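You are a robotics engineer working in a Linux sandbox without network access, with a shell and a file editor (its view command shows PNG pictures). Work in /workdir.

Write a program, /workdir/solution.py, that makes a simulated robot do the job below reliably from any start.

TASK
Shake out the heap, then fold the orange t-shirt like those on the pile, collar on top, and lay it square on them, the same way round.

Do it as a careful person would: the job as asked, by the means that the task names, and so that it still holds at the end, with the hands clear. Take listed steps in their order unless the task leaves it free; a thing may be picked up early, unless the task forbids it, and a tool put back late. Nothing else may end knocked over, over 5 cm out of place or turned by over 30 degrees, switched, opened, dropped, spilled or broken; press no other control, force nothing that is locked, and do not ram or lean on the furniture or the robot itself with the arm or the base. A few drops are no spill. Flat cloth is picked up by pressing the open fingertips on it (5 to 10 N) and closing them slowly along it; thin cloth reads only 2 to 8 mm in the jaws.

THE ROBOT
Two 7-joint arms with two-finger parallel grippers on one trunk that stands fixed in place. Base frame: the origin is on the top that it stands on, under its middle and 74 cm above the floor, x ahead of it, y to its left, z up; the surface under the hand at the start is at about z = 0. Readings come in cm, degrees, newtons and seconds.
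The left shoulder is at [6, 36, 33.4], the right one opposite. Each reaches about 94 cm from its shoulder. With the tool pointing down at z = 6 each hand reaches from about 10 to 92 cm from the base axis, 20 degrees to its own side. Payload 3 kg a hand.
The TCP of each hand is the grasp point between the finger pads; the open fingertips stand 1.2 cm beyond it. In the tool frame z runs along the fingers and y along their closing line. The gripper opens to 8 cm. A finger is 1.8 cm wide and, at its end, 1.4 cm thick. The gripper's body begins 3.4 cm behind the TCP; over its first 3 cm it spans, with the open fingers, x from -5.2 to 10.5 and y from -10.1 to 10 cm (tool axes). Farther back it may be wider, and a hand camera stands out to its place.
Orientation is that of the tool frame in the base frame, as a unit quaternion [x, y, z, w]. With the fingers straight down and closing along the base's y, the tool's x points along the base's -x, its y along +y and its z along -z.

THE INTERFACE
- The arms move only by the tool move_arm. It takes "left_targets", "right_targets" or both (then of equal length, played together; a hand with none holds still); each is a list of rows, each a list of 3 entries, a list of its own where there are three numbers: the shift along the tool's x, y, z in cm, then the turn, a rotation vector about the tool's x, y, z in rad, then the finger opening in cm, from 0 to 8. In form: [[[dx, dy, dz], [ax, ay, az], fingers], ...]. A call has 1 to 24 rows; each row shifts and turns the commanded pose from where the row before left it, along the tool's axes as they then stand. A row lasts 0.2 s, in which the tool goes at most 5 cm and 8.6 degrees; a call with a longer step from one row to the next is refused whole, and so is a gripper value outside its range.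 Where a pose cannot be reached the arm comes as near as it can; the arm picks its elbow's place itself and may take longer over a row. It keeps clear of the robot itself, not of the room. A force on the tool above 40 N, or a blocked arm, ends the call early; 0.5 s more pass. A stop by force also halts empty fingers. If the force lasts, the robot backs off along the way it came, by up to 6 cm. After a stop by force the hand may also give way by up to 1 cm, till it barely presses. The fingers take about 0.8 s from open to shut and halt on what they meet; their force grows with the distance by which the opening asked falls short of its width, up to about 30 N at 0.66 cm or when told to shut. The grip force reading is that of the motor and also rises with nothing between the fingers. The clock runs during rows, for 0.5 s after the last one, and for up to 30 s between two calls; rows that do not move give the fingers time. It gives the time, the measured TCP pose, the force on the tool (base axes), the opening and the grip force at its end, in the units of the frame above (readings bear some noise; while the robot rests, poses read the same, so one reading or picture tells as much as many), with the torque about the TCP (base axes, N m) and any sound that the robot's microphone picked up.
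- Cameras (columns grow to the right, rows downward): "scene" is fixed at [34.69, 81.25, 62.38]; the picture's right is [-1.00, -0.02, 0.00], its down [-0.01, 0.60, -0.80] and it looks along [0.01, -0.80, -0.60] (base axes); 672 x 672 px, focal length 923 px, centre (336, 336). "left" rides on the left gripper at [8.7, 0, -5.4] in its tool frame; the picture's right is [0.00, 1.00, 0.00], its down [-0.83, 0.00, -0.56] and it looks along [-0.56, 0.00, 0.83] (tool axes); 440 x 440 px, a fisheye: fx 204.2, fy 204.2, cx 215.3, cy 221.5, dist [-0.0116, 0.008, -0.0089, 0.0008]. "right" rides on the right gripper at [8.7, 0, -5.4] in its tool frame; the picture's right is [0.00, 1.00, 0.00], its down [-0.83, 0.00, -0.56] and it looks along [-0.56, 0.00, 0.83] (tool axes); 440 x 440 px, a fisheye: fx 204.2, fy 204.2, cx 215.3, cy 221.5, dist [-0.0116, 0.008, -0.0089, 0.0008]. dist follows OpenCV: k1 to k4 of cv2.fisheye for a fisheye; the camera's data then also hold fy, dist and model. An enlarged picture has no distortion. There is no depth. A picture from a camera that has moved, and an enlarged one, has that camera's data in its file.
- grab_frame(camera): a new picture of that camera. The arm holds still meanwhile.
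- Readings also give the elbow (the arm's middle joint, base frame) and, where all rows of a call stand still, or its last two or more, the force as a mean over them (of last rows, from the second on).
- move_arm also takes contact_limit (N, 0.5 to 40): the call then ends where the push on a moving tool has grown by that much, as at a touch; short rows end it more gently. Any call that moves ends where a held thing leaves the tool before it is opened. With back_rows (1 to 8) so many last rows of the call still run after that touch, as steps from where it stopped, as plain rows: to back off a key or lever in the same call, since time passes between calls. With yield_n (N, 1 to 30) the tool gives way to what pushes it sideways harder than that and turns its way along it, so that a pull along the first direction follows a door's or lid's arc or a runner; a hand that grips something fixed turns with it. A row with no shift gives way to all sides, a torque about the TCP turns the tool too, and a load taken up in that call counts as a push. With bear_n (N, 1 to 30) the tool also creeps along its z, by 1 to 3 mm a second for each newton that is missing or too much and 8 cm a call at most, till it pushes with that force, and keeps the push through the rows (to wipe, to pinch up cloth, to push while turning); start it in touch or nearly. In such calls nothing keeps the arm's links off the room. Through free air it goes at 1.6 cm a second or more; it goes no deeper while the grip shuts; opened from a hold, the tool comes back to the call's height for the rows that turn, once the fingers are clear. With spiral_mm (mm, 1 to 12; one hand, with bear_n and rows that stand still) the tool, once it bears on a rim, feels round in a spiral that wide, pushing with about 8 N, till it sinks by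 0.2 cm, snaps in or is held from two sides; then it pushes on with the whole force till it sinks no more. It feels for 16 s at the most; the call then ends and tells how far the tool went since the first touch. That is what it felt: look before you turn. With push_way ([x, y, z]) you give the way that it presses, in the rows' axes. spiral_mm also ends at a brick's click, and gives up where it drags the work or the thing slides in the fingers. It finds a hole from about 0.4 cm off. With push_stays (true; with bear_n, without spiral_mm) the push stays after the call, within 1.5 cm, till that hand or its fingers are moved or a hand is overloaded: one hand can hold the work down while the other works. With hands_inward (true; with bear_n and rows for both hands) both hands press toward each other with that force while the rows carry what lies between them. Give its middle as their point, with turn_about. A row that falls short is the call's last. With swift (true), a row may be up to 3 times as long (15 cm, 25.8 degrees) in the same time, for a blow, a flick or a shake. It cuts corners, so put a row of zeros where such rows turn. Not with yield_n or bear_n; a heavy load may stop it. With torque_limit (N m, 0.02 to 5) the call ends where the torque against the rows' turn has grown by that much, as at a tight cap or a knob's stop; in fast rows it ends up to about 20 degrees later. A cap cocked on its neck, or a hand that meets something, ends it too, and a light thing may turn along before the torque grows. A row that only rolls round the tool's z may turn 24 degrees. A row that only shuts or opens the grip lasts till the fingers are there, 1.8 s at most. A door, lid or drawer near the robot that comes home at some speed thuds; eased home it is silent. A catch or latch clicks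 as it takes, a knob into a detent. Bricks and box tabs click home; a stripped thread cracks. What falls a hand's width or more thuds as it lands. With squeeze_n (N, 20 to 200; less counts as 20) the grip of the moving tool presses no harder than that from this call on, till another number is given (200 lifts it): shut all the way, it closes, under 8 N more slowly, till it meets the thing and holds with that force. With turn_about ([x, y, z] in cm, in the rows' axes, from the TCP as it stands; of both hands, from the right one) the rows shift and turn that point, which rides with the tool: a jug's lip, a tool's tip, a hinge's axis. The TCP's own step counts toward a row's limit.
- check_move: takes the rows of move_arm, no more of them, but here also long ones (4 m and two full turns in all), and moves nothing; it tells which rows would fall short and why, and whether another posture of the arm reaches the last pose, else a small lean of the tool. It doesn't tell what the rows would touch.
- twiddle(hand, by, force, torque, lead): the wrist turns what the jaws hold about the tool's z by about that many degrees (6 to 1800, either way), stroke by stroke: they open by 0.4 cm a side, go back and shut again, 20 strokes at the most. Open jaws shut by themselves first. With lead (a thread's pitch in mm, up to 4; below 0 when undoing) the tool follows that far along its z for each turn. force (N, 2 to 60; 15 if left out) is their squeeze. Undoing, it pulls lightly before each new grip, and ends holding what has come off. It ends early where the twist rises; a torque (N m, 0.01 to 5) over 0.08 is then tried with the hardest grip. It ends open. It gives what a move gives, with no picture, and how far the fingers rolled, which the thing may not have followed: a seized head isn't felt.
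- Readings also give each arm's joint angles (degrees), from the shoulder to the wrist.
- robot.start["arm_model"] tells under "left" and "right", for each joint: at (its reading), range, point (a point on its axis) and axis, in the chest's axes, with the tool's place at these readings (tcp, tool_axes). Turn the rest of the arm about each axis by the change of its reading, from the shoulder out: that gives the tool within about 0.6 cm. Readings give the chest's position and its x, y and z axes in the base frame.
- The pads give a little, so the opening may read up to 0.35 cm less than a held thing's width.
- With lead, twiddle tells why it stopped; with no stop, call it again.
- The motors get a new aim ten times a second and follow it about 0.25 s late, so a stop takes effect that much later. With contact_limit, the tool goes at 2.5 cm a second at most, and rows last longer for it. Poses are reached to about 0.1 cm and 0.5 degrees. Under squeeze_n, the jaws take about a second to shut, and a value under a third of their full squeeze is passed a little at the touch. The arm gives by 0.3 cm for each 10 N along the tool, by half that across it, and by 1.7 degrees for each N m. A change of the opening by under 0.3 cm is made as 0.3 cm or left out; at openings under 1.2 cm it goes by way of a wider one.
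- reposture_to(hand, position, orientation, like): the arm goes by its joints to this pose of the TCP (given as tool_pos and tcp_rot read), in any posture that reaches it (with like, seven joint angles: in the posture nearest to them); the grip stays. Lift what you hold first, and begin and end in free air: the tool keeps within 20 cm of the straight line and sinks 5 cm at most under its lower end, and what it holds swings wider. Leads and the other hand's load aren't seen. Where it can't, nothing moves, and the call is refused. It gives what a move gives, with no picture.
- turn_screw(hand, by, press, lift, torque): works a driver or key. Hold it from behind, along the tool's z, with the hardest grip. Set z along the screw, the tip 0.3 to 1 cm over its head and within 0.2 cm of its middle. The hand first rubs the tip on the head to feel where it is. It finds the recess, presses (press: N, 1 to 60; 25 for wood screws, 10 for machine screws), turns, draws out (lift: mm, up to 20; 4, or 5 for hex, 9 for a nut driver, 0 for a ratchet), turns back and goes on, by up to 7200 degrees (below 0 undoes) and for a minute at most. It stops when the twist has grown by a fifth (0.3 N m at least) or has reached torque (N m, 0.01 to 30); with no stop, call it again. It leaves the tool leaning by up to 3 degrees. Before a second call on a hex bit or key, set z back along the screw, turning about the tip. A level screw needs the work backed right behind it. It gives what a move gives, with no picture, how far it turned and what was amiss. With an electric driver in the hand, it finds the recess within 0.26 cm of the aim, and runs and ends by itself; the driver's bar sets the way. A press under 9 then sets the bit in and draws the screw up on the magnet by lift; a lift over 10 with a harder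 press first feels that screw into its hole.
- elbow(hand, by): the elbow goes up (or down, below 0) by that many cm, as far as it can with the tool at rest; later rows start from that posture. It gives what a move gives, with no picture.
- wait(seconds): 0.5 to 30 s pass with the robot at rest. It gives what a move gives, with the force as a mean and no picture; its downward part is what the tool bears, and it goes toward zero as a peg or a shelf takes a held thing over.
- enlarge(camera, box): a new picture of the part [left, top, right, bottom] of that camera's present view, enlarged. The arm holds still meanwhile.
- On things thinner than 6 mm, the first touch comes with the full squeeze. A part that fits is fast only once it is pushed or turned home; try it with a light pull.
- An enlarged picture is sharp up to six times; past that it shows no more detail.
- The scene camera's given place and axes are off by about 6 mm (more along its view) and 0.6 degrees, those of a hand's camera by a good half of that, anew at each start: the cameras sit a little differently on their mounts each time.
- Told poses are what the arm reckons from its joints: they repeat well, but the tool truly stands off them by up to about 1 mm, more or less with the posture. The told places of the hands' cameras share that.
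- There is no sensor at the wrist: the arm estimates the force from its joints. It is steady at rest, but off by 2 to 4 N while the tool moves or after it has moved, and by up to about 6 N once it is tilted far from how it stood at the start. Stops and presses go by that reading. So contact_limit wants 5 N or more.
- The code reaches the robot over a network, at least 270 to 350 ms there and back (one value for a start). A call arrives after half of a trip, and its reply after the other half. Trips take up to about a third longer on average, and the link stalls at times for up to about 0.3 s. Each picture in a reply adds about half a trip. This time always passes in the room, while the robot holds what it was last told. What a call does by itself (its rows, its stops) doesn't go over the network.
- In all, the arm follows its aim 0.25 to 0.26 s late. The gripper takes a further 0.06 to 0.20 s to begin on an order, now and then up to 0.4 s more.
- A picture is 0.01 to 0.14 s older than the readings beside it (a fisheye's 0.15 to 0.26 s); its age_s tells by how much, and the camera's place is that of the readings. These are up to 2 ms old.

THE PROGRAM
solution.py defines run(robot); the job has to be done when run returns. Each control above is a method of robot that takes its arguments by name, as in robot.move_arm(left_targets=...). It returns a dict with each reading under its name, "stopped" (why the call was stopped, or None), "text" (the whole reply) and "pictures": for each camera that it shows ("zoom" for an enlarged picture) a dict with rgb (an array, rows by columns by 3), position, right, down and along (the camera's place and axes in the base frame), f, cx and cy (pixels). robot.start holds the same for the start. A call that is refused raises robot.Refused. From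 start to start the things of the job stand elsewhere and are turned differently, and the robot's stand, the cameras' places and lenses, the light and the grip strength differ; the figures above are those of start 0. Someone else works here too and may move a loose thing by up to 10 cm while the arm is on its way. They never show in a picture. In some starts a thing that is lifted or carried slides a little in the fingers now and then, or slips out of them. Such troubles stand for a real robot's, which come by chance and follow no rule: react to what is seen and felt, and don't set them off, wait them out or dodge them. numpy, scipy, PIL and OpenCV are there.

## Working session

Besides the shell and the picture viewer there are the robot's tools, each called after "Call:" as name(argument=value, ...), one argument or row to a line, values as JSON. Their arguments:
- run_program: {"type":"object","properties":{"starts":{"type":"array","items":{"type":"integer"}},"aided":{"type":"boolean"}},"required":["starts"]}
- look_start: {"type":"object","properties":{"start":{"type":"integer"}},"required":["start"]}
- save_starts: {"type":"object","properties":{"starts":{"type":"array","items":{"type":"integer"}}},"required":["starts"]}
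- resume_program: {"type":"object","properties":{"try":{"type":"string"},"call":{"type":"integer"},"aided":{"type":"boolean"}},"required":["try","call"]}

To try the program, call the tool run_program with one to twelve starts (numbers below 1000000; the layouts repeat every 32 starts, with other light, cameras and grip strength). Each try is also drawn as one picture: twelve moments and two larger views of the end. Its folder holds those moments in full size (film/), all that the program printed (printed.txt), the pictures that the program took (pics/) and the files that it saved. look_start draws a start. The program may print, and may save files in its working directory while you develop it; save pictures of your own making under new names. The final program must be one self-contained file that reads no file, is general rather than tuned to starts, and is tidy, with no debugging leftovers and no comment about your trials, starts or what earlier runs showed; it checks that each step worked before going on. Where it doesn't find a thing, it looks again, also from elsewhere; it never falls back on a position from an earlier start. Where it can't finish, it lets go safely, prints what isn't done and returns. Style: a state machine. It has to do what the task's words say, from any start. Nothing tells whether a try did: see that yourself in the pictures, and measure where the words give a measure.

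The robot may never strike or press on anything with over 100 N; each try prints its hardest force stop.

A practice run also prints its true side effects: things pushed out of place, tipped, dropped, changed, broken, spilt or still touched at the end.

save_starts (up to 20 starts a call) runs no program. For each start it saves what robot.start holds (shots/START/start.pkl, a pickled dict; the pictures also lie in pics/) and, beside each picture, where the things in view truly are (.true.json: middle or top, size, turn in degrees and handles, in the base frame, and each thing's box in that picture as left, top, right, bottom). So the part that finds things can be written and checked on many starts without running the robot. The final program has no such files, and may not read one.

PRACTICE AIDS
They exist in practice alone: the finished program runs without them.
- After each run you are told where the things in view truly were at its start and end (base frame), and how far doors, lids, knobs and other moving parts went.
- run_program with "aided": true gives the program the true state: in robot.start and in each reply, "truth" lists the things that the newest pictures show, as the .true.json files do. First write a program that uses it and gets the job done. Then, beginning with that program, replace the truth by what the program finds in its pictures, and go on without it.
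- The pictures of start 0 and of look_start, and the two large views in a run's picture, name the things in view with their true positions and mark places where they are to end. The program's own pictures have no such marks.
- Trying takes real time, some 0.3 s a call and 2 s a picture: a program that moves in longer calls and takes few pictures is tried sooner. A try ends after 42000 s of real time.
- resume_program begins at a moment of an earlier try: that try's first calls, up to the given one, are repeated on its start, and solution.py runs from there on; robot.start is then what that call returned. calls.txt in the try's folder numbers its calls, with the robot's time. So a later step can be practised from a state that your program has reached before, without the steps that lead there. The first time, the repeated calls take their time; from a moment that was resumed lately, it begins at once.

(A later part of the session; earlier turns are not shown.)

```bash
cd /workdir && sed -n 330,700p src/d_task.py
```

```text
                                  {hand: Aim(at(grip, 22), first, 0.0)}, {hand: Aim(at(above, 55), last, 0.0)},
                                  {hand: Aim(vec(x, end + 36, 57), last, 0.0)}, {hand: Aim(vec(x, end, 3), last, 0.0)}])
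                    drawbacks.append(30 * rank + 6 * (1 - share))
        plan = self.easiest(plans, drawbacks)
        hanging, drawn_out = plan[-2:]
        self.take(plan)
        self.history, self.handle = [], None
        self.carry(plan[1:-1])
        self.shake()
        self.carry([{h: aim.to(aim.place + [0, 2, -12]) for h, aim in hanging.items()},
                    {h: aim.to(aim.place + [0, 2, 6]) for h, aim in drawn_out.items()}, drawn_out])
        self.let_go(drawn_out)
        self.shirt_near = vec(x, end + 22)
        return "inspect"

    def shake_open(self):
        """Holds the shirt up by two ends, shakes it open, and lays it down with its lower end to the wall."""
        ends = dict(zip(HANDS, self.ends))
        inward = {h: self.shirt.inward(ends[h]) for h in HANDS}
        grips = {h: self.off_the_pile(ends[h] + 2.4 * inward[h], inward[h]) for h in HANDS}
        # Close to the wall, there is room only for the gripper's narrow side.
        closing = {h: bearing(inward[h]) if grips[h][0] < self.room.wall - 9.5 else 0.0 for h in HANDS}
        span = min(np.linalg.norm(grips["left"] - grips["right"]) + 0.5, SLEEVE_SPAN - 3)
        turns = {h: wrapped(-SIDE[h] * 90 - bearing(inward[h])) for h in HANDS}
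        y = max(0.0, self.pile_edge() + 22)
        far = min(54.0, self.room.wall - 11)

        def plan_for(yaws, share, near):
            after = {h: yaws[h] + share * turns[h] for h in HANDS}
            lay = [(far - 5, 50), (far, 35), (near, max(near + 33 - far, 7)), (near, 7)]
            return ([{h: Aim(at(grips[h], PRESS_HEIGHT), yaws[h], 4.0, exact=True) for h in HANDS}]
                    + [pair(x, y, z, span, after) for x, z in lay])

        choices = list(product(turns_of(closing), (1, 0.4), (0, 3, 6)))
        plan = self.easiest([plan_for(yaws, share, max(far - 24, 22) + more) for yaws, share, more in choices],
                            [20 * (1 - share) + 3 * more for _, share, more in choices])
        self.take(plan)
        self.carry([{h: aim.to(at(aim.place, 20), gap=0.0) for h, aim in plan[0].items()}, plan[1]])
        self.shake()
        self.carry(plan[2:])
        self.let_go(HANDS)
        self.shirt_near = vec(far - 14, y)
        return "inspect"

    def spread_out(self):
        """Shakes the shirt by its sides at the hem, and spreads it back up with the collar toward the robot."""
        hem, outline, wall = self.hem, self.shirt.outline, self.room.wall
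        outward = {h: SIDE[h] * leftward(left_of(hem.up)) for h in HANDS}
        margin = max(HEM_MARGIN, hem.middle[0] + abs(hem.up[1]) * hem.width / 2 - wall + 4.5)
        grips = {}
        for hand in HANDS:
            beside = hem.middle + margin * hem.up + (hem.width / 2 + 1) * outward[hand]
            grips[hand] = outline[np.argmin(np.linalg.norm(outline - beside, axis=1))] - EDGE_BITE * outward[hand]
        span = np.linalg.norm(grips["left"] - grips["right"]) - 2 * EDGE_DRIFT + 0.7
        turn = wrapped(90 - bearing(outward["left"]))
        hang = SHIRT_LENGTH - margin - 1.8
        far = min(np.clip(wall - HEM_ROOM - 3.5, 50.5, 60), wall - 2.6 - margin)

        def plan_for(yaws, near):
            y = max(0.0, self.pile_edge() + 20, self.pile_edge(near + 8, near + 32) + 26.5)
            # With room to spare the collar touches down on the move and is drawn a little farther, else at near.
            hover = np.clip((far - near - hang) / 2 + 0.5, -0.2, 2)
            swing = [(max(29 - near, 12), 13), (3, 4), (0, hover), (5, -2.5), (13, -9)]
            lay = [(near + x, hang + z) for x, z in swing] + [(far, 3.0), (far, 2.6)]
            return ([{h: Aim(at(grips[h], PRESS_HEIGHT), yaws[h], 3.5, exact=True, drift=-EDGE_DRIFT * outward[h])
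                      for h in HANDS}] + [pair(x, y, z, span, {h: yaws[h] + turn for h in HANDS}) for x, z in lay])

        choices = list(product(turns_of(dict.fromkeys(HANDS, closing_along(outward["left"]))), (0, 1.5, 3, 5, 8)))
        plan = self.easiest([plan_for(yaws, max(7.0, far - hang - 7) + more) for yaws, more in choices],
                            [5 * more for _, more in choices])
        self.take(plan)
        self.carry([{h: aim.to(at(self.arms.place(h)[:2] + 6 * hem.up, 22), gap=0.0,
                               yaw=(aim.yaw + plan[1][h].yaw) / 2) for h, aim in plan[0].items()}, plan[1]])
        self.shake()
        if FLICK:
            self.carry([{h: aim.to(aim.place + [FLICK, 0, -2]) for h, aim in plan[1].items()}] * 3, speed=14.5, swift=True)
        self.carry([plan[2], {**plan[3], "rows": 3}, {**plan[3], "rows": 2}], slack=6.0, speed=3.5)
        self.carry(plan[4:], speed=9.5, swift=True)
        self.let_go(HANDS)
        self.spread = Spread(np.mean([plan[-1][h].place[:2] for h in HANDS], 0) - [hang, 0], vec(1, 0))
        self.shirt_near = self.spread.place(SHIRT_LENGTH / 2, 0)
        self.left_to_do = "the shirt is not folded or laid on the pile"
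        return "inspect_sides"

    # ------------------------------------------------------------ states: folding

    def inspect_sides(self):
        """Looks at the shirt lying back up, and chooses whether to lay it anew or what to fold."""
        since_laid = list(takewhile(lambda step: step != "spread_out", self.history[::-1]))
        folds = {side: since_laid.count(f"fold_side {side}") for side in HANDS}
        shirt = self.find_shirt(0.6 + 0.15 * sum(map(bool, folds.values())))
        reach = {side: self.fold_line(SHIRT_LENGTH) if folds[side] else SHIRT_HALF_WIDTH - 0.5 for side in HANDS}
        self.spread = spread = fit_spread(shirt, self.spread, (reach["left"] - reach["right"]) / 2)
        self.shirt_near = spread.place(spread.length / 2, 0)
        if find_sun(shirt) is not None and not since_laid:
            return self.start_afresh(spread.place(CUFF_DOWN, CUFF_ASIDE))
        if spread.length < 30 or abs(bearing(spread.down)) > 20 or self.troubles > 3:
            return self.start_afresh(spread.place(CUFF_DOWN, -CUFF_ASIDE))
        crumpled = shirt.area < 0.8 * SHIRT_AREA
        if not since_laid and (crumpled or not spread.collar_shows or abs(bearing(spread.down)) > 9):
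            self.hem = find_hem(shirt) or Hem(spread.place(spread.length, 0), -spread.down, 2 * SHIRT_HALF_WIDTH)
            if self.history.count("spread_out") < 3 - crumpled:
                return "spread_out"
            if crumpled:
                return self.start_afresh(spread.place(CUFF_DOWN, -CUFF_ASIDE))
        if "draw_in" not in since_laid:
            self.strip_length = spread.length
            for self.side in HANDS:
                if self.overhangs(self.side) and folds[self.side] < 3:
                    return "fold_side"
        return "draw_in" if self.room_at_the_hem() < HEM_ROOM and since_laid.count("draw_in") < 3 else "fold_hem"

    def fold_side(self):
        """Folds what lies beyond one side's fold line onto the back, one hand at the hem and one at the cuff."""
        spread, way = self.spread, SIDE[self.side]

        def plan_for(points, yaws):
            grips, ends = {}, {}
            for hand, (down, aside) in points.items():
                # Part of the flap goes into the roll of the fold.
                line = self.fold_line(down)
                end = line - max((0.88 - 0.03 * way) * (aside - EDGE_BITE - EDGE_DRIFT - line), 2.6)
                grips[hand] = Aim(at(spread.place(down, way * (aside - EDGE_BITE)), PRESS_HEIGHT), yaws[hand], 3.5,
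                                  exact=True, drift=-EDGE_DRIFT * way * left_of(spread.down))
                ends[hand] = Aim(at(spread.place(down, way * end), 2.8 - 0.2 * way), yaws[hand], 0.0)
            return [grips] + arc(grips, ends, 2)

        points = self.overhangs(self.side)
        choices = [(hands, yaws) for hands in [("left",), ("right",), *permutations(HANDS)][:2 * len(points)]
                   for yaws in turns_of(dict.fromkeys(hands, bearing(spread.down)))]
        plan = self.easiest([plan_for(dict(zip(hands, points)), yaws) for hands, yaws in choices],
                            [45 * (len(points) - len(hands)) for hands, _ in choices])
        self.take(plan)
        self.carry(arc(self.arms.aims, plan[-1], 8))
        self.let_go(plan[0])
        return "inspect_sides"

    def draw_in(self):
        """Draws the strip's end away from the wall by its sides. That leaves a wave in it, and room behind the hem."""
        spread, shift = self.spread, HEM_ROOM + 2.2 - self.room_at_the_hem()

        def plan_for(skew, down, yaws):
            """The jaws close askew, since the two grippers have no room in line."""
            grips, ends = {}, {}
            for hand in HANDS:
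                drift = -SIDE[hand] * left_of(heading(bearing(spread.down) + skew))
                edge = self.edge(hand, down, down - 1, down + 1)[1]
                place = spread.place(down - drift @ spread.down, SIDE[hand] * (edge - 0.9))
                grips[hand] = Aim(at(place, 2.7), yaws[hand], 5.0, (0, 15 * SIDE[hand]), True, drift)
                ends[hand] = grips[hand].to(at(place + drift - shift * spread.down, 3.2), gap=0.0)
            return [grips] + arc(grips, ends, 2)

        lowest = min(spread.length - 8, self.room.wall - 11 - spread.top[0])
        choices = [(skew, lowest - less, yaws) for skew, less in product((-42, 42, -28, 28), (0, 2))
                   for yaws in turns_of(dict.fromkeys(HANDS, bearing(spread.down) + skew))]
        plan = self.easiest([plan_for(*choice) for choice in choices], [2 * (lowest - down) for _, down, _ in choices])
        self.take(plan, force=8.0)
        self.carry(arc(self.arms.aims, plan[-1], 6), speed=3.0)
        self.let_go(HANDS)
        return "inspect_sides"

    def fold_hem(self):
        """Takes the strip by its end, and folds its lower half up over the back."""
        spread, pile = self.spread, self.room.pile
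        low, wave = spread.length - END_BITE, max(self.strip_length - spread.length, 0)
        edges = [self.edge(h, low, low - 1, low + 1)[1] for h in HANDS]
        span = np.clip(sum(edges) - 4.6, 11.5, 13)
        end = self.end_grips(spread.place(low, (edges[0] - edges[1]) / 2), spread.down, span, 2.7, 0)
        taken = np.mean([spread.local(grip.place[:2] + grip.drift)[0] for grip in end.values()]) + wave

        def plan_for(yaws):
            grips = {h: replace(grip, yaw=yaws[h]) for h, grip in end.items()}
            ends = {h: Aim(at(spread.place(2 * pile.length + 3.1 - taken, SIDE[h] * (span / 2 + 0.4)), HEM_Z), yaws[h], 0.0,
                           tuple(SPLAY * SIDE[h] * left_of(spread.down) + 15 * spread.down)) for h in HANDS}
            return [grips] + arc(grips, ends, 2)

        plan = self.easiest([plan_for(yaws) for yaws in turns_of(dict.fromkeys(HANDS, closing_along(spread.down)))])
        self.take(plan, least=0.2, force=8.0)
        # The hands rise until a wave in the strip is taken up, and then follow the same arc as without one.
        taut = {h: aim.to(aim.place + at(wave * spread.down, 0)) for h, aim in self.arms.aims.items()}
        self.carry([step for step in arc(taut, plan[-1], 14) if step["left"].place[0] < self.arms.place("left")[0]],
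                   speed=4.0)
        self.let_go(HANDS, stroke=-HEM_COMB * spread.down)
        self.shirt_near = spread.place(pile.length / 2, 0)
        self.left_to_do = "the shirt is folded but not laid on the pile"
        return "inspect_packet"

    # ------------------------------------------------------------ states: laying it on the pile

    def inspect_packet(self):
        """Measures the pile once more, and the folded shirt lying face down."""
        with suppress(Trouble):
            self.find_pile()
        pile, shirt = self.room.pile, self.find_shirt(1.3)
        self.packet = packet = box_around(shirt, -self.spread.down)
        if pile.covers(packet.centre):
            return "check"
        if packet.length > 30 and self.history.count("fold_hem") < 3:
            return "inspect_sides"
        if (abs(packet.length + FOLD_SHIFT - pile.length - PILE_RIM) < 3.5 and abs(packet.width - pile.width) < 4
                and packet.excess(shirt.outline) < 4 and self.troubles <= 3):
            return "stack"
        return self.start_afresh(packet.place(-packet.length / 2, -packet.width / 2))

    def stack(self):
        """Lifts the folded shirt by its fold, and lays it on the pile collar first, which turns its front up.

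        Where the hands reach that far, the collar touches down beyond its place, so that the front is drawn smooth.
        """
        packet, pile = self.packet, self.room.pile
        floor = PILE_HEIGHT * pile.covers(packet.centre)
        length = packet.length + (-FOLD_SHIFT if floor else FOLD_SHIFT)
        span, hang = np.clip(packet.width - 4.8, 12, 13.5), length - 2.3
        across = leftward(left_of(packet.forward))
        fold = self.end_grips(packet.centre, -packet.forward, span, floor + 2.8, 5 if floor else 10)
        turn = wrapped(bearing(pile.forward) - bearing(packet.forward), 180)

        def over_pile(ahead, z, yaws):
            return {h: Aim(at(pile.place(ahead, SIDE[h] * (span / 2 + 0.4)), PILE_HEIGHT + z), yaws[h] + turn, 0.0,
                           tuple(SPLAY * SIDE[h] * left_of(pile.forward))) for h in HANDS}

        def plans_for(yaws):
            grips = {h: replace(grip, yaw=yaws[h]) for h, grip in fold.items()}
            lift = [{h: aim.to(at(aim.place[:2] + aim.drift + back * packet.forward + 0.4 * SIDE[h] * across, z),
                               gap=0.0, lean=tuple(SPLAY * SIDE[h] * across)) for h, aim in grips.items()}
                    for back, z in ((1.5, floor + 10), (6.5, floor + 19), (3.5, PILE_HEIGHT + hang + 3.5))]
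            short = next((short for short in np.arange(0, 6, 0.5)
                          if self.room.effort([over_pile(length / 2 + 3 - short, hang + 0.5, yaws)]) < 40), 6)
            far, near = length / 2 + 3 - short, 5.1 - length / 2 - np.clip(short - 2.2, 0, 1.5)
            back = max(2.5 - short, 1.0)
            lay = [(far, hang + 3.2), (far, hang + 0.5), (far - back, hang - 1.7), (far - back - 7, hang - 8.7)]
            return [([grips] + lift + [over_pile(ahead, z, yaws) for ahead, z in
                                       lay + [(near + 2.8 + early, 5.6 + early), (near + early, 3.2 + early)]],
                     5 * early + 8 * short) for early in (0, 1.3, 2.6, 4)]

        choices = [choice for yaws in turns_of(dict.fromkeys(HANDS, closing_along(packet.forward)))
                   for choice in plans_for(yaws)]
        plan = self.easiest(*zip(*choices))
        self.take(plan, least=0.55, force=9.0)
        self.carry(plan[1:5], slack=3.0, speed=4.0)
        self.carry(plan[5:], slack=4.0, speed=3.0)
        self.shirt_near, self.last_look = pile.centre, "check"
        self.let_go(HANDS, 3.5, -3 * pile.forward)
        return "check"

    def check(self):
        """Compares the laid shirt with the pile under it."""
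        pile = self.room.pile
        shirt = self.find_shirt(PILE_HEIGHT + 1.0)
        self.packet = laid = box_around(shirt, pile.forward)
        sizes = vec(laid.length - pile.length, laid.width - pile.width) - PILE_RIM
        edges = np.abs(pile.local(laid.centre)) + np.abs(sizes) / 2
        showing = max((laid.excess(part.outline) for part in shirt.view.blobs(shirt.view.teal(), 10)), default=0.0)
        askew = abs(wrapped(bearing(laid.forward) - bearing(pile.forward)))
        # The print lies at its place only if the front is smooth and the collar is neither bent down nor aside.
        sun = find_sun(shirt)
        smooth = sun is not None and np.abs(laid.local(sun) - [laid.length / 2 - SUN_DOWN, 0]).max() < 1.8
        collar = find_collar(shirt, -laid.forward)
        centred = collar is None or abs(laid.local(collar)[1]) < 2.3
        neat = smooth and centred and np.abs(sizes).max() < 2.2 and laid.excess(shirt.outline) < 1.5
        if neat and max(*edges, showing) < 2.4 and askew < 9:
            self.left_to_do = None
            return "done"
        self.left_to_do = "the shirt does not lie neat and square on the pile"
        if neat and self.history.count("stack") < 2 and self.troubles < 3:
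            return "stack"
        if self.arms.readings["time_s"] > TIME_FOR_FRESH_STARTS:
            return "done"
        return self.start_afresh(laid.place(-laid.length / 2, laid.width / 2))

    # ------------------------------------------------------------ states: trouble

    def recover(self):
        """Takes whatever is still held back the way it came, lets go, and has the shirt looked at again."""
        trail, self.trail = self.trail, []
        if trail and any(self.arms.gap(hand) > 0.05 for hand in trail[0]):
            reached = np.argmin([sum(np.linalg.norm(aim.place - self.arms.place(h)) for h, aim in step.items())
                                 for step in trail])
            self.arms.move(trail[max(reached - 1, 0)::-1])
        busy = [hand for hand in HANDS if self.arms.gap(hand) < 2.5 or self.arms.place(hand)[2] < 10]
        if busy:
            with suppress(Trouble):
                self.arms.move([{h: self.arms.aims[h].to(self.arms.place(h) + [0, 0, 1]) for h in busy}], keep_lean=True)
            self.let_go(busy)
        return self.last_look

    def give_up(self):
        """Opens the hands where they are and lifts them clear."""
        for hand in HANDS:
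            with suppress(Trouble):
                self.let_go([hand])
        return "done"

    def run(self, state="survey"):
        while state != "done":
            if state in self.LOOKING_STATES:
                self.last_look = state
                if self.troubles > 12 or (self.arms.readings["time_s"] > TIME_LIMIT and state != "check"):
                    state = "give_up"
            try:
                following = getattr(self, state)()
                if state not in self.LOOKING_STATES and state != "recover":
                    self.history.append(f"{state} {self.side}" if state == "fold_side" else state)
                    self.troubles = 0
            except Trouble as trouble:
                print(f"{state}: {trouble}")
                self.troubles += 1
                following = "recover" if self.troubles <= 14 else "give_up"
            state = following
        print(f"Not done: {self.left_to_do}." if self.left_to_do else "The shirt lies folded on the pile.")


def run(robot):
    Job(robot).run()
```

```bash
cd /workdir && cat src/b_vision.py && cat tools/build.py && cat tools/sub.py && ls tools
```

```text
# ---------------------------------------------------------------- seeing

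def project(camera, points):
    """Pixel columns and rows of base-frame points; far outside where they can't be seen."""
    rays = np.asarray(points, float) - camera["position"]
    x, y, z = (rays @ np.asarray(camera[axis]) for axis in ("right", "down", "along"))
    if camera.get("model") == "fisheye":
        radius = np.hypot(x, y) + 1e-9
        angle = np.arctan2(radius, z)
        bent = angle * np.polyval([*camera["dist"][::-1], 1.0], angle ** 2) / radius
        u, v, unseen = camera["f"] * bent * x, camera["fy"] * bent * y, angle > 1.05
    else:
        depth = np.maximum(z, 1e-6)
        u, v, unseen = camera["f"] * x / depth, camera["f"] * y / depth, z <= 0
    return np.where(unseen, -1e3, u + camera["cx"]), np.where(unseen, -1e3, v + camera["cy"])


class PlanView:
    """A picture redrawn as seen from straight above, true for things at one height.

    Rows run along x, columns along y. Colours are judged against the bare table's.
    """
    SCALE = 6.0

    def __init__(self, picture, height, box, table_colour=None):
        x0, x1, y0, y1 = box
        self.origin = vec(x0, y0)
        self.xs = np.arange(x0, x1, 1 / self.SCALE)
        self.ys = np.arange(y0, y1, 1 / self.SCALE)
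        x, y = np.meshgrid(self.xs, self.ys, indexing="ij")
        u, v = project(picture, np.stack([x, y, np.full_like(x, height)], -1))
        rows, columns = picture["rgb"].shape[:2]
        self.seen = (u >= 0) & (v >= 0) & (u <= columns - 1) & (v <= rows - 1)
        self.rgb = cv2.remap(np.ascontiguousarray(picture["rgb"]), u.astype("f4"), v.astype("f4"),
                             cv2.INTER_LINEAR, borderMode=cv2.BORDER_REPLICATE)
        smooth = cv2.GaussianBlur(self.rgb.astype("f4"), (0, 0), 1.0) + 2
        self.table_colour = np.median(smooth[self.seen], 0) if table_colour is None else table_colour
        self.red, self.green, self.blue = np.moveaxis(np.log(smooth / self.table_colour), -1, 0)

    def orange(self):
        return self.seen & (self.red - self.green > 0.42)

    def yellow(self):
        return self.seen & (self.green - self.blue > 0.55) & (self.red - self.green < 0.42)

    def teal(self):
        return self.seen & (self.green - (self.red + self.blue) / 2 > 0.085) & (self.red < self.green - 0.06)

    def places(self, mask):
        return self.origin + np.argwhere(mask) / self.SCALE

    def pixels(self, places):
        return (np.asarray(places) - self.origin) * self.SCALE

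    def blobs(self, mask, least_area):
        """The connected patches of a mask, largest first, without holes or specks."""
        disc = cv2.getStructuringElement(cv2.MORPH_ELLIPSE, (3, 3))
        mask = cv2.morphologyEx(mask.astype("u1"), cv2.MORPH_OPEN, disc)
        mask = cv2.morphologyEx(mask, cv2.MORPH_CLOSE, disc, iterations=2)
        contours, _ = cv2.findContours(mask, cv2.RETR_EXTERNAL, cv2.CHAIN_APPROX_NONE)
        shapes = [Shape(self, contour) for contour in contours
                  if cv2.contourArea(contour) > least_area * self.SCALE ** 2]
        return sorted(shapes, key=lambda shape: -shape.area)


class Shape:
    """A patch in a plan view, with its outline running anticlockwise in even steps."""
    STEP = 0.25

    def __init__(self, view, contour):
        self.view = view
        self.mask = cv2.drawContours(np.zeros(view.seen.shape, "u1"), [contour], 0, 1, -1) > 0
        self.points = view.places(self.mask)
        self.area = len(self.points) / view.SCALE ** 2
        self.centre = self.points.mean(0)
        line = view.origin + contour[:, 0, ::-1] / view.SCALE
        if cv2.contourArea(line.astype("f4"), oriented=True) < 0:
            line = line[::-1]
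        line = ndimage.gaussian_filter1d(line, 1.5, axis=0, mode="wrap")
        line = np.vstack([line, line[:1]])
        run = np.r_[0, np.cumsum(np.linalg.norm(np.diff(line, axis=0), axis=1))]
        even = np.arange(0, run[-1], self.STEP)
        self.outline = np.stack([np.interp(even, run, line[:, k]) for k in (0, 1)], 1)
        inside, outside = ndimage.distance_transform_edt(self.mask), ndimage.distance_transform_edt(~self.mask)
        self.depths = (inside - outside - np.where(self.mask, 0.5, -0.5)) / view.SCALE

    def depth(self, places):
        """How far inside the outline the places lie (below 0: outside)."""
        pixels = self.view.pixels(places)
        return ndimage.map_coordinates(self.depths, np.atleast_2d(pixels).T, order=1, mode="nearest")

    def along(self, distance):
        """For each outline point, the point that far on along the outline."""
        return np.roll(self.outline, -round(distance / self.STEP), axis=0)

    def turning(self, reach):
        """How sharply the outline bends at each point, judged over that reach; convex is above 0."""
        before, after = self.outline - self.along(-reach), self.along(reach) - self.outline
        cross = before[:, 0] * after[:, 1] - before[:, 1] * after[:, 0]
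        return np.degrees(np.arctan2(cross, (before * after).sum(1)))

    def corners(self, reach=3.0, least_turn=45.0):
        """Indices of the outline's convex corners."""
        turning = self.turning(reach)
        peak = ndimage.maximum_filter1d(turning, 2 * round(reach / self.STEP) + 1, mode="wrap")
        return np.flatnonzero((turning >= peak) & (turning > least_turn))

    def inward(self, corner, reach=6.0):
        """The way from a corner into the cloth behind it."""
        return unit(self.points[np.linalg.norm(self.points - corner, axis=1) < reach].mean(0) - corner)

    def farthest(self, way):
        return self.outline[np.argmax(self.outline @ way)]


@dataclass
class Box:
    """A folded shirt's footprint; forward points to its collar."""
    centre: np.ndarray
    forward: np.ndarray
    length: float
    width: float

    def place(self, ahead, aside):
        return self.centre + ahead * self.forward + aside * left_of(self.forward)

    def local(self, places):
        return (np.asarray(places)[..., :2] - self.centre) @ np.stack([self.forward, left_of(self.forward)], 1)

    def excess(self, places):
        """How far the farthest of these places lies outside the box."""
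        return float(np.max(np.abs(self.local(places)) - vec(self.length, self.width) / 2))

    def covers(self, place):
        return self.excess(place) < 0

    def corners(self):
        return np.array([self.place(a * self.length / 2, b * self.width / 2) for a in (1, -1) for b in (1, -1)])


def box_around(shape, forward):
    """The box round a folded shirt, squared up with its two long sides."""
    forward = unit(forward)
    for _ in range(3):
        axes = np.stack([forward, left_of(forward)], 1)
        ahead, aside = ((shape.outline - shape.centre) @ axes).T
        middle = np.abs(ahead - (ahead.max() + ahead.min()) / 2) < 0.33 * np.ptp(ahead)
        sides = [np.polyfit(ahead[middle & half], aside[middle & half], 1) for half in (aside > 0, aside < 0)]
        (slope_left, left), (slope_right, right) = sides
        forward = unit(forward + (slope_left + slope_right) / 2 * left_of(forward))
    core = np.abs(aside - (left + right) / 2) < 0.4 * (left - right)
    front, back = ahead.max(), np.median(ahead[core & (ahead < 0)])
    centre = shape.centre + axes @ [(front + back) / 2, (left + right) / 2]
    return Box(centre, axes[:, 0], front - back, left - right)


def find_pile(view):
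    """The top shirt of the pile. Its collar is at the end where the shoulders cut the corners off."""
    shapes = view.blobs(view.teal(), 250)
    if not shapes:
        return None
    shape = shapes[0]
    _, (a, b), angle = cv2.minAreaRect(shape.outline.astype("f4"))
    axis = heading(angle if a > b else angle + 90)
    ahead = shape.points @ axis
    if np.sum(ahead > ahead.max() - 1.5) > np.sum(ahead < ahead.min() + 1.5):
        axis = -axis
    box = box_around(shape, axis)
    return box if shape.area > 0.85 * box.length * box.width else None


def table_end(view, axis, way):
    """Where the blue top gives way to wall or floor, going along a base axis (way: 1 or -1)."""
    things = ndimage.binary_dilation(view.orange() | view.teal() | (view.green < -0.9), iterations=4)
    pallor = np.ma.array(2 * (view.red - view.blue) + view.green, mask=things | ~view.seen)
    profile = np.ma.median(pallor, axis=1 - axis).filled(np.nan)[::way]
    places = (view.xs, view.ys)[axis][::way]
    step = np.nan_to_num(profile[10:] - profile[:-10])
    if step.max() < 0.35:
        return None
    first = np.argmax(step > 0.35)
    near = profile[first:first + 22]
    return float(places[first + np.argmax(near > (near[0] + np.nanmedian(near[-6:])) / 2)])


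@dataclass
class Hem:
    """A straight, square end as wide as the shirt. up points from it into the shirt."""
    middle: np.ndarray
    up: np.ndarray
    width: float
    error: float = 0.0


def find_hem(shape):
    """The end of the outline that faces the wall and looks most like the hem, if any does."""
    outline, hems = shape.outline, []
    corners = shape.corners(3.0, 40)
    for i in corners:
        for j in corners:
            edge = np.roll(outline, -i, axis=0)[:(j - i) % len(outline) + 1]
            if not 24 < np.linalg.norm(edge[-1] - edge[0]) < 35 or len(edge) * Shape.STEP > 40:
                continue
            core = edge[10:-10]
            way = np.linalg.svd(core - core.mean(0), full_matrices=False)[2][0]
            way = way * np.sign(way @ (edge[-1] - edge[0]))
            axes = np.stack([way, left_of(way)], 1)
            steps = np.arange(10, 30)
            first, second = ((outline[k % len(outline)] - core.mean(0)) @ axes for k in (i - steps, j + steps))
            if min(first[-1, 1], second[-1, 1]) < 5.0:
                continue
            low, high = np.median(first[:, 0]), np.median(second[:, 0])
            ends = [core.mean(0) + side * way for side in (low, high)]
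            error = (np.abs((core - core.mean(0)) @ axes[:, 1]).max() + np.ptp(first[:, 0]) / 2
                     + np.ptp(second[:, 0]) / 2 + abs(high - low - 2 * SHIRT_HALF_WIDTH) / 2
                     + np.maximum(-shape.depth(ends) - 0.8, 0).sum())
            hems.append(Hem((ends[0] + ends[1]) / 2, axes[:, 1], high - low, error))
    return min((hem for hem in hems if hem.error < 4.3 and hem.up[0] < -0.5), key=lambda hem: hem.error, default=None)


@dataclass
class Spread:
    """The shirt lying straight: the middle between its collar's points, and the way to its hem."""
    top: np.ndarray
    down: np.ndarray
    length: float = SHIRT_LENGTH
    collar_shows: bool = False

    def place(self, down, aside):
        return self.top + np.multiply.outer(down, self.down) + np.multiply.outer(aside, left_of(self.down))

    def local(self, places):
        return ((np.asarray(places) - self.top) @ np.stack([self.down, left_of(self.down)], 1)).T


def find_collar(shape, down):
    """The middle between the collar's two points: a shallow notch at the top end, between sloping shoulders."""
    hull = cv2.convexHull(shape.outline.astype("f4"))[:, 0].astype(float)
    notches = []
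    for a, b in zip(hull, np.roll(hull, -1, axis=0)):
        middle, inward = (a + b) / 2, left_of(unit(b - a))
        notch = -shape.depth(middle)[0]
        shoulders = -shape.depth([middle + 8 * way * unit(b - a) for way in (1, -1)])
        if 6.5 < np.linalg.norm(b - a) < 11.5 and inward @ down > 0.9 and 0.25 < notch < 1.8 and shoulders.min() > 0.7:
            notches.append((notch, middle))
    return max(notches, key=lambda found: found[0])[1] if notches else None


def fit_spread(shape, guess, offset=0.0):
    """Finds the collar, and aims the middle line from there between the sides at the far end.

    offset tells how far the middle between the sides lies to the left of the shirt's own middle.
    """
    collar = find_collar(shape, guess.down)
    down, aside = guess.local(shape.points)
    top = collar
    if collar is None:
        top = guess.place(down.min(), 0 if guess.collar_shows else aside[down < down.min() + 3].mean())
    lower = np.abs(down - down.max() + 6.5) < 3
    end = guess.place(down[lower].mean(), aside[lower].mean() - offset)
    spread = Spread(top, unit(end - top), collar_shows=guess.collar_shows or collar is not None)
    down, aside = spread.local(shape.outline)
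    return replace(spread, length=float(np.median(down[down > down.max() - 3])))


def find_sun(shape):
    """The middle of the print's yellow sun, if the shirt shows its front."""
    points = shape.view.places(shape.view.yellow() & ndimage.binary_erosion(shape.mask, iterations=4))
    return np.median(points, 0) if len(points) > 1.5 * PlanView.SCALE ** 2 else None


def far_ends(shape):
    """The two points of the outline that lie farthest apart, the left one first."""
    hull = cv2.convexHull(shape.outline.astype("f4"))[:, 0].astype(float)
    apart = np.linalg.norm(hull[:, None] - hull[None], axis=2)
    ends = hull[list(np.unravel_index(apart.argmax(), apart.shape))]
    return ends[np.argsort(-ends[:, 1])]


def next_ends(shape):
    """For a shirt that was laid out askew: the corner that hung lowest, and the held end farther from it."""
    turning = shape.turning(3.0)
    lowest = shape.outline[np.argmax(0.08 * turning + shape.outline[:, 0])]
    held = max((shape.farthest(vec(-0.8, side)) for side in (1, -1)), key=lambda end: np.linalg.norm(end - lowest))
    return np.array(sorted([lowest, held], key=lambda end: -end[1]))


def flaps(shape):
    """Sharp corners that stand out of the outline, as cuffs do, best first.

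    Each comes with the way along its straighter edge and the way from that edge into the cloth.
    """
    sharpness = np.minimum(shape.turning(2.0), shape.turning(4.0))
    found = []
    for index in shape.corners(2.0, 35):
        corner = shape.outline[index]
        edges = []
        for way in (1, -1):
            run = shape.outline[(index + way * np.arange(2, 28)) % len(shape.outline)]
            along = unit(run[-1] - run[0])
            edges.append((np.abs((run - run[0]) @ left_of(along)).max(), along, way * left_of(along)))
        _, along, inward = min(edges, key=lambda edge: edge[0])
        found.append((sharpness[index] + 3 * np.linalg.norm(corner - shape.centre), corner, along, inward))
    return [flap[1:] for flap in sorted(found, key=lambda flap: -flap[0])]

import glob,sys
# build.py final | build.py "dict(stop=[..],resume=('013_start0',24))" [extra.py]
src=''.join(open(f).read() for f in sorted(glob.glob('/workdir/src/[a-z]_*.py')))
if sys.argv[1]!='final':
    src+=open('/workdir/tools/hooks.py').read().replace('__CFG__',sys.argv[1])
    for f in sys.argv[2:]: src+=open(f).read()
open('/workdir/solution.py','w').write(src);compile(src,'s','exec');print(len(src.split('\n')),'lines')
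def sub(f,a,b,n=1):
    s=open(f).read(); assert s.count(a)>=1,(f,a); assert n==0 or s.count(a)==n,(f,a,s.count(a)); open(f,'w').write(s.replace(a,b))
def between(f,a,b,new):
    s=open(f).read(); i=s.index(a); j=s.index(b,i); open(f,'w').write(s[:i]+new+s[j:])
A,B,C,D=['/workdir/src/'+n+'.py' for n in ('a_base','b_vision','c_motion','d_task')]
__pycache__
armlog.py
att.py
build.py
chain.py
corner.py
data.py
dev.py
final.py
fk.py
geo.py
hooks.py
lay.py
lay2.py
layouts.py
load.py
mock.py
mockall.sh
mont.py
near.py
pinches.py
press.py
raw.py
replan.py
rows.py
show.py
sub.py
t_check.py
t_corners.py
t_edges.py
t_inspect.py
t_joint.py
t_joint2.py
t_lump.py
t_neck.py
t_survey.py
tops.py
x_base.py
x_pinch.py
x_scene.py
x_self.py
x_spike.py
x_stack.py
x_var.py
```

```bash
cd /workdir; cat tools/x_var.py; cat tools/mockall.sh
```

```text
HEM_COMB, HEM_Z, FLICK = {491:(4.5,4.0,0),509:(0,4.8,0),498:(4.5,4.8,0),510:(0,4.0,0),492:(4.5,4.0,12),483:(0,4.8,0),497:(4.5,4.8,12),502:(0,4.0,0),
    480:(4.5,4.0,0),484:(0,4.8,12),490:(4.5,4.8,0),496:(4.5,4.0,0)}.get(START,(4.5,4.0,0))
say('variant', HEM_COMB, HEM_Z, FLICK)
def setup(job, spy):
    inner = job.check; done = []
    def check():
        nxt = inner()
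        say('   VERDICT', nxt, job.left_to_do)
        if nxt == 'done' and not done:
            done.append(1); laid, arms = job.packet, job.arms
            spy.tag = 'pat'
            try:
                plan = job.easiest([[{h: Aim(at(laid.place(-laid.length / 2 + 2.8, SIDE[h] * 6.8), z), yaws[h], 2.0, tuple(SPLAY * SIDE[h] * left_of(laid.forward))) for h in HANDS} for z in (11, 8.2)]
                                    for yaws in turns_of(dict.fromkeys(HANDS, closing_along(laid.forward)))])
                job.travel(plan[0]); arms.move(plan)
                arms.move([{**{h: arms.aims[h].to(arms.place(h)) for h in HANDS}, 'rows': 9}], keep_lean=True, bear_n=7.0)
                arms.move([{h: arms.aims[h].to(arms.place(h) + [0, 0, 8]) for h in HANDS}], keep_lean=True)
            except Trouble as e: say('   pat trouble', e)
            job.find_shirt(5.2); say('   after pat top', (shirt_truth(spy) or {}).get('top_z'))
            pickle.dump(spy.pics, open('pics.pkl', 'wb'))
            return job.start_afresh(laid.place(-laid.length / 2, laid.width / 2))
        return nxt
    job.check = check
cd /workdir/tools; (OMP_NUM_THREADS=1 python3 mock.py $(seq 0 15) > /tmp/m1.txt 2>&1 &  OMP_NUM_THREADS=1 python3 mock.py $(seq 16 31) > /tmp/m2.txt 2>&1; wait); cat /tmp/m1.txt /tmp/m2.txt | grep -v "^The shirt lies" | cut -c1-${1:-330}
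```

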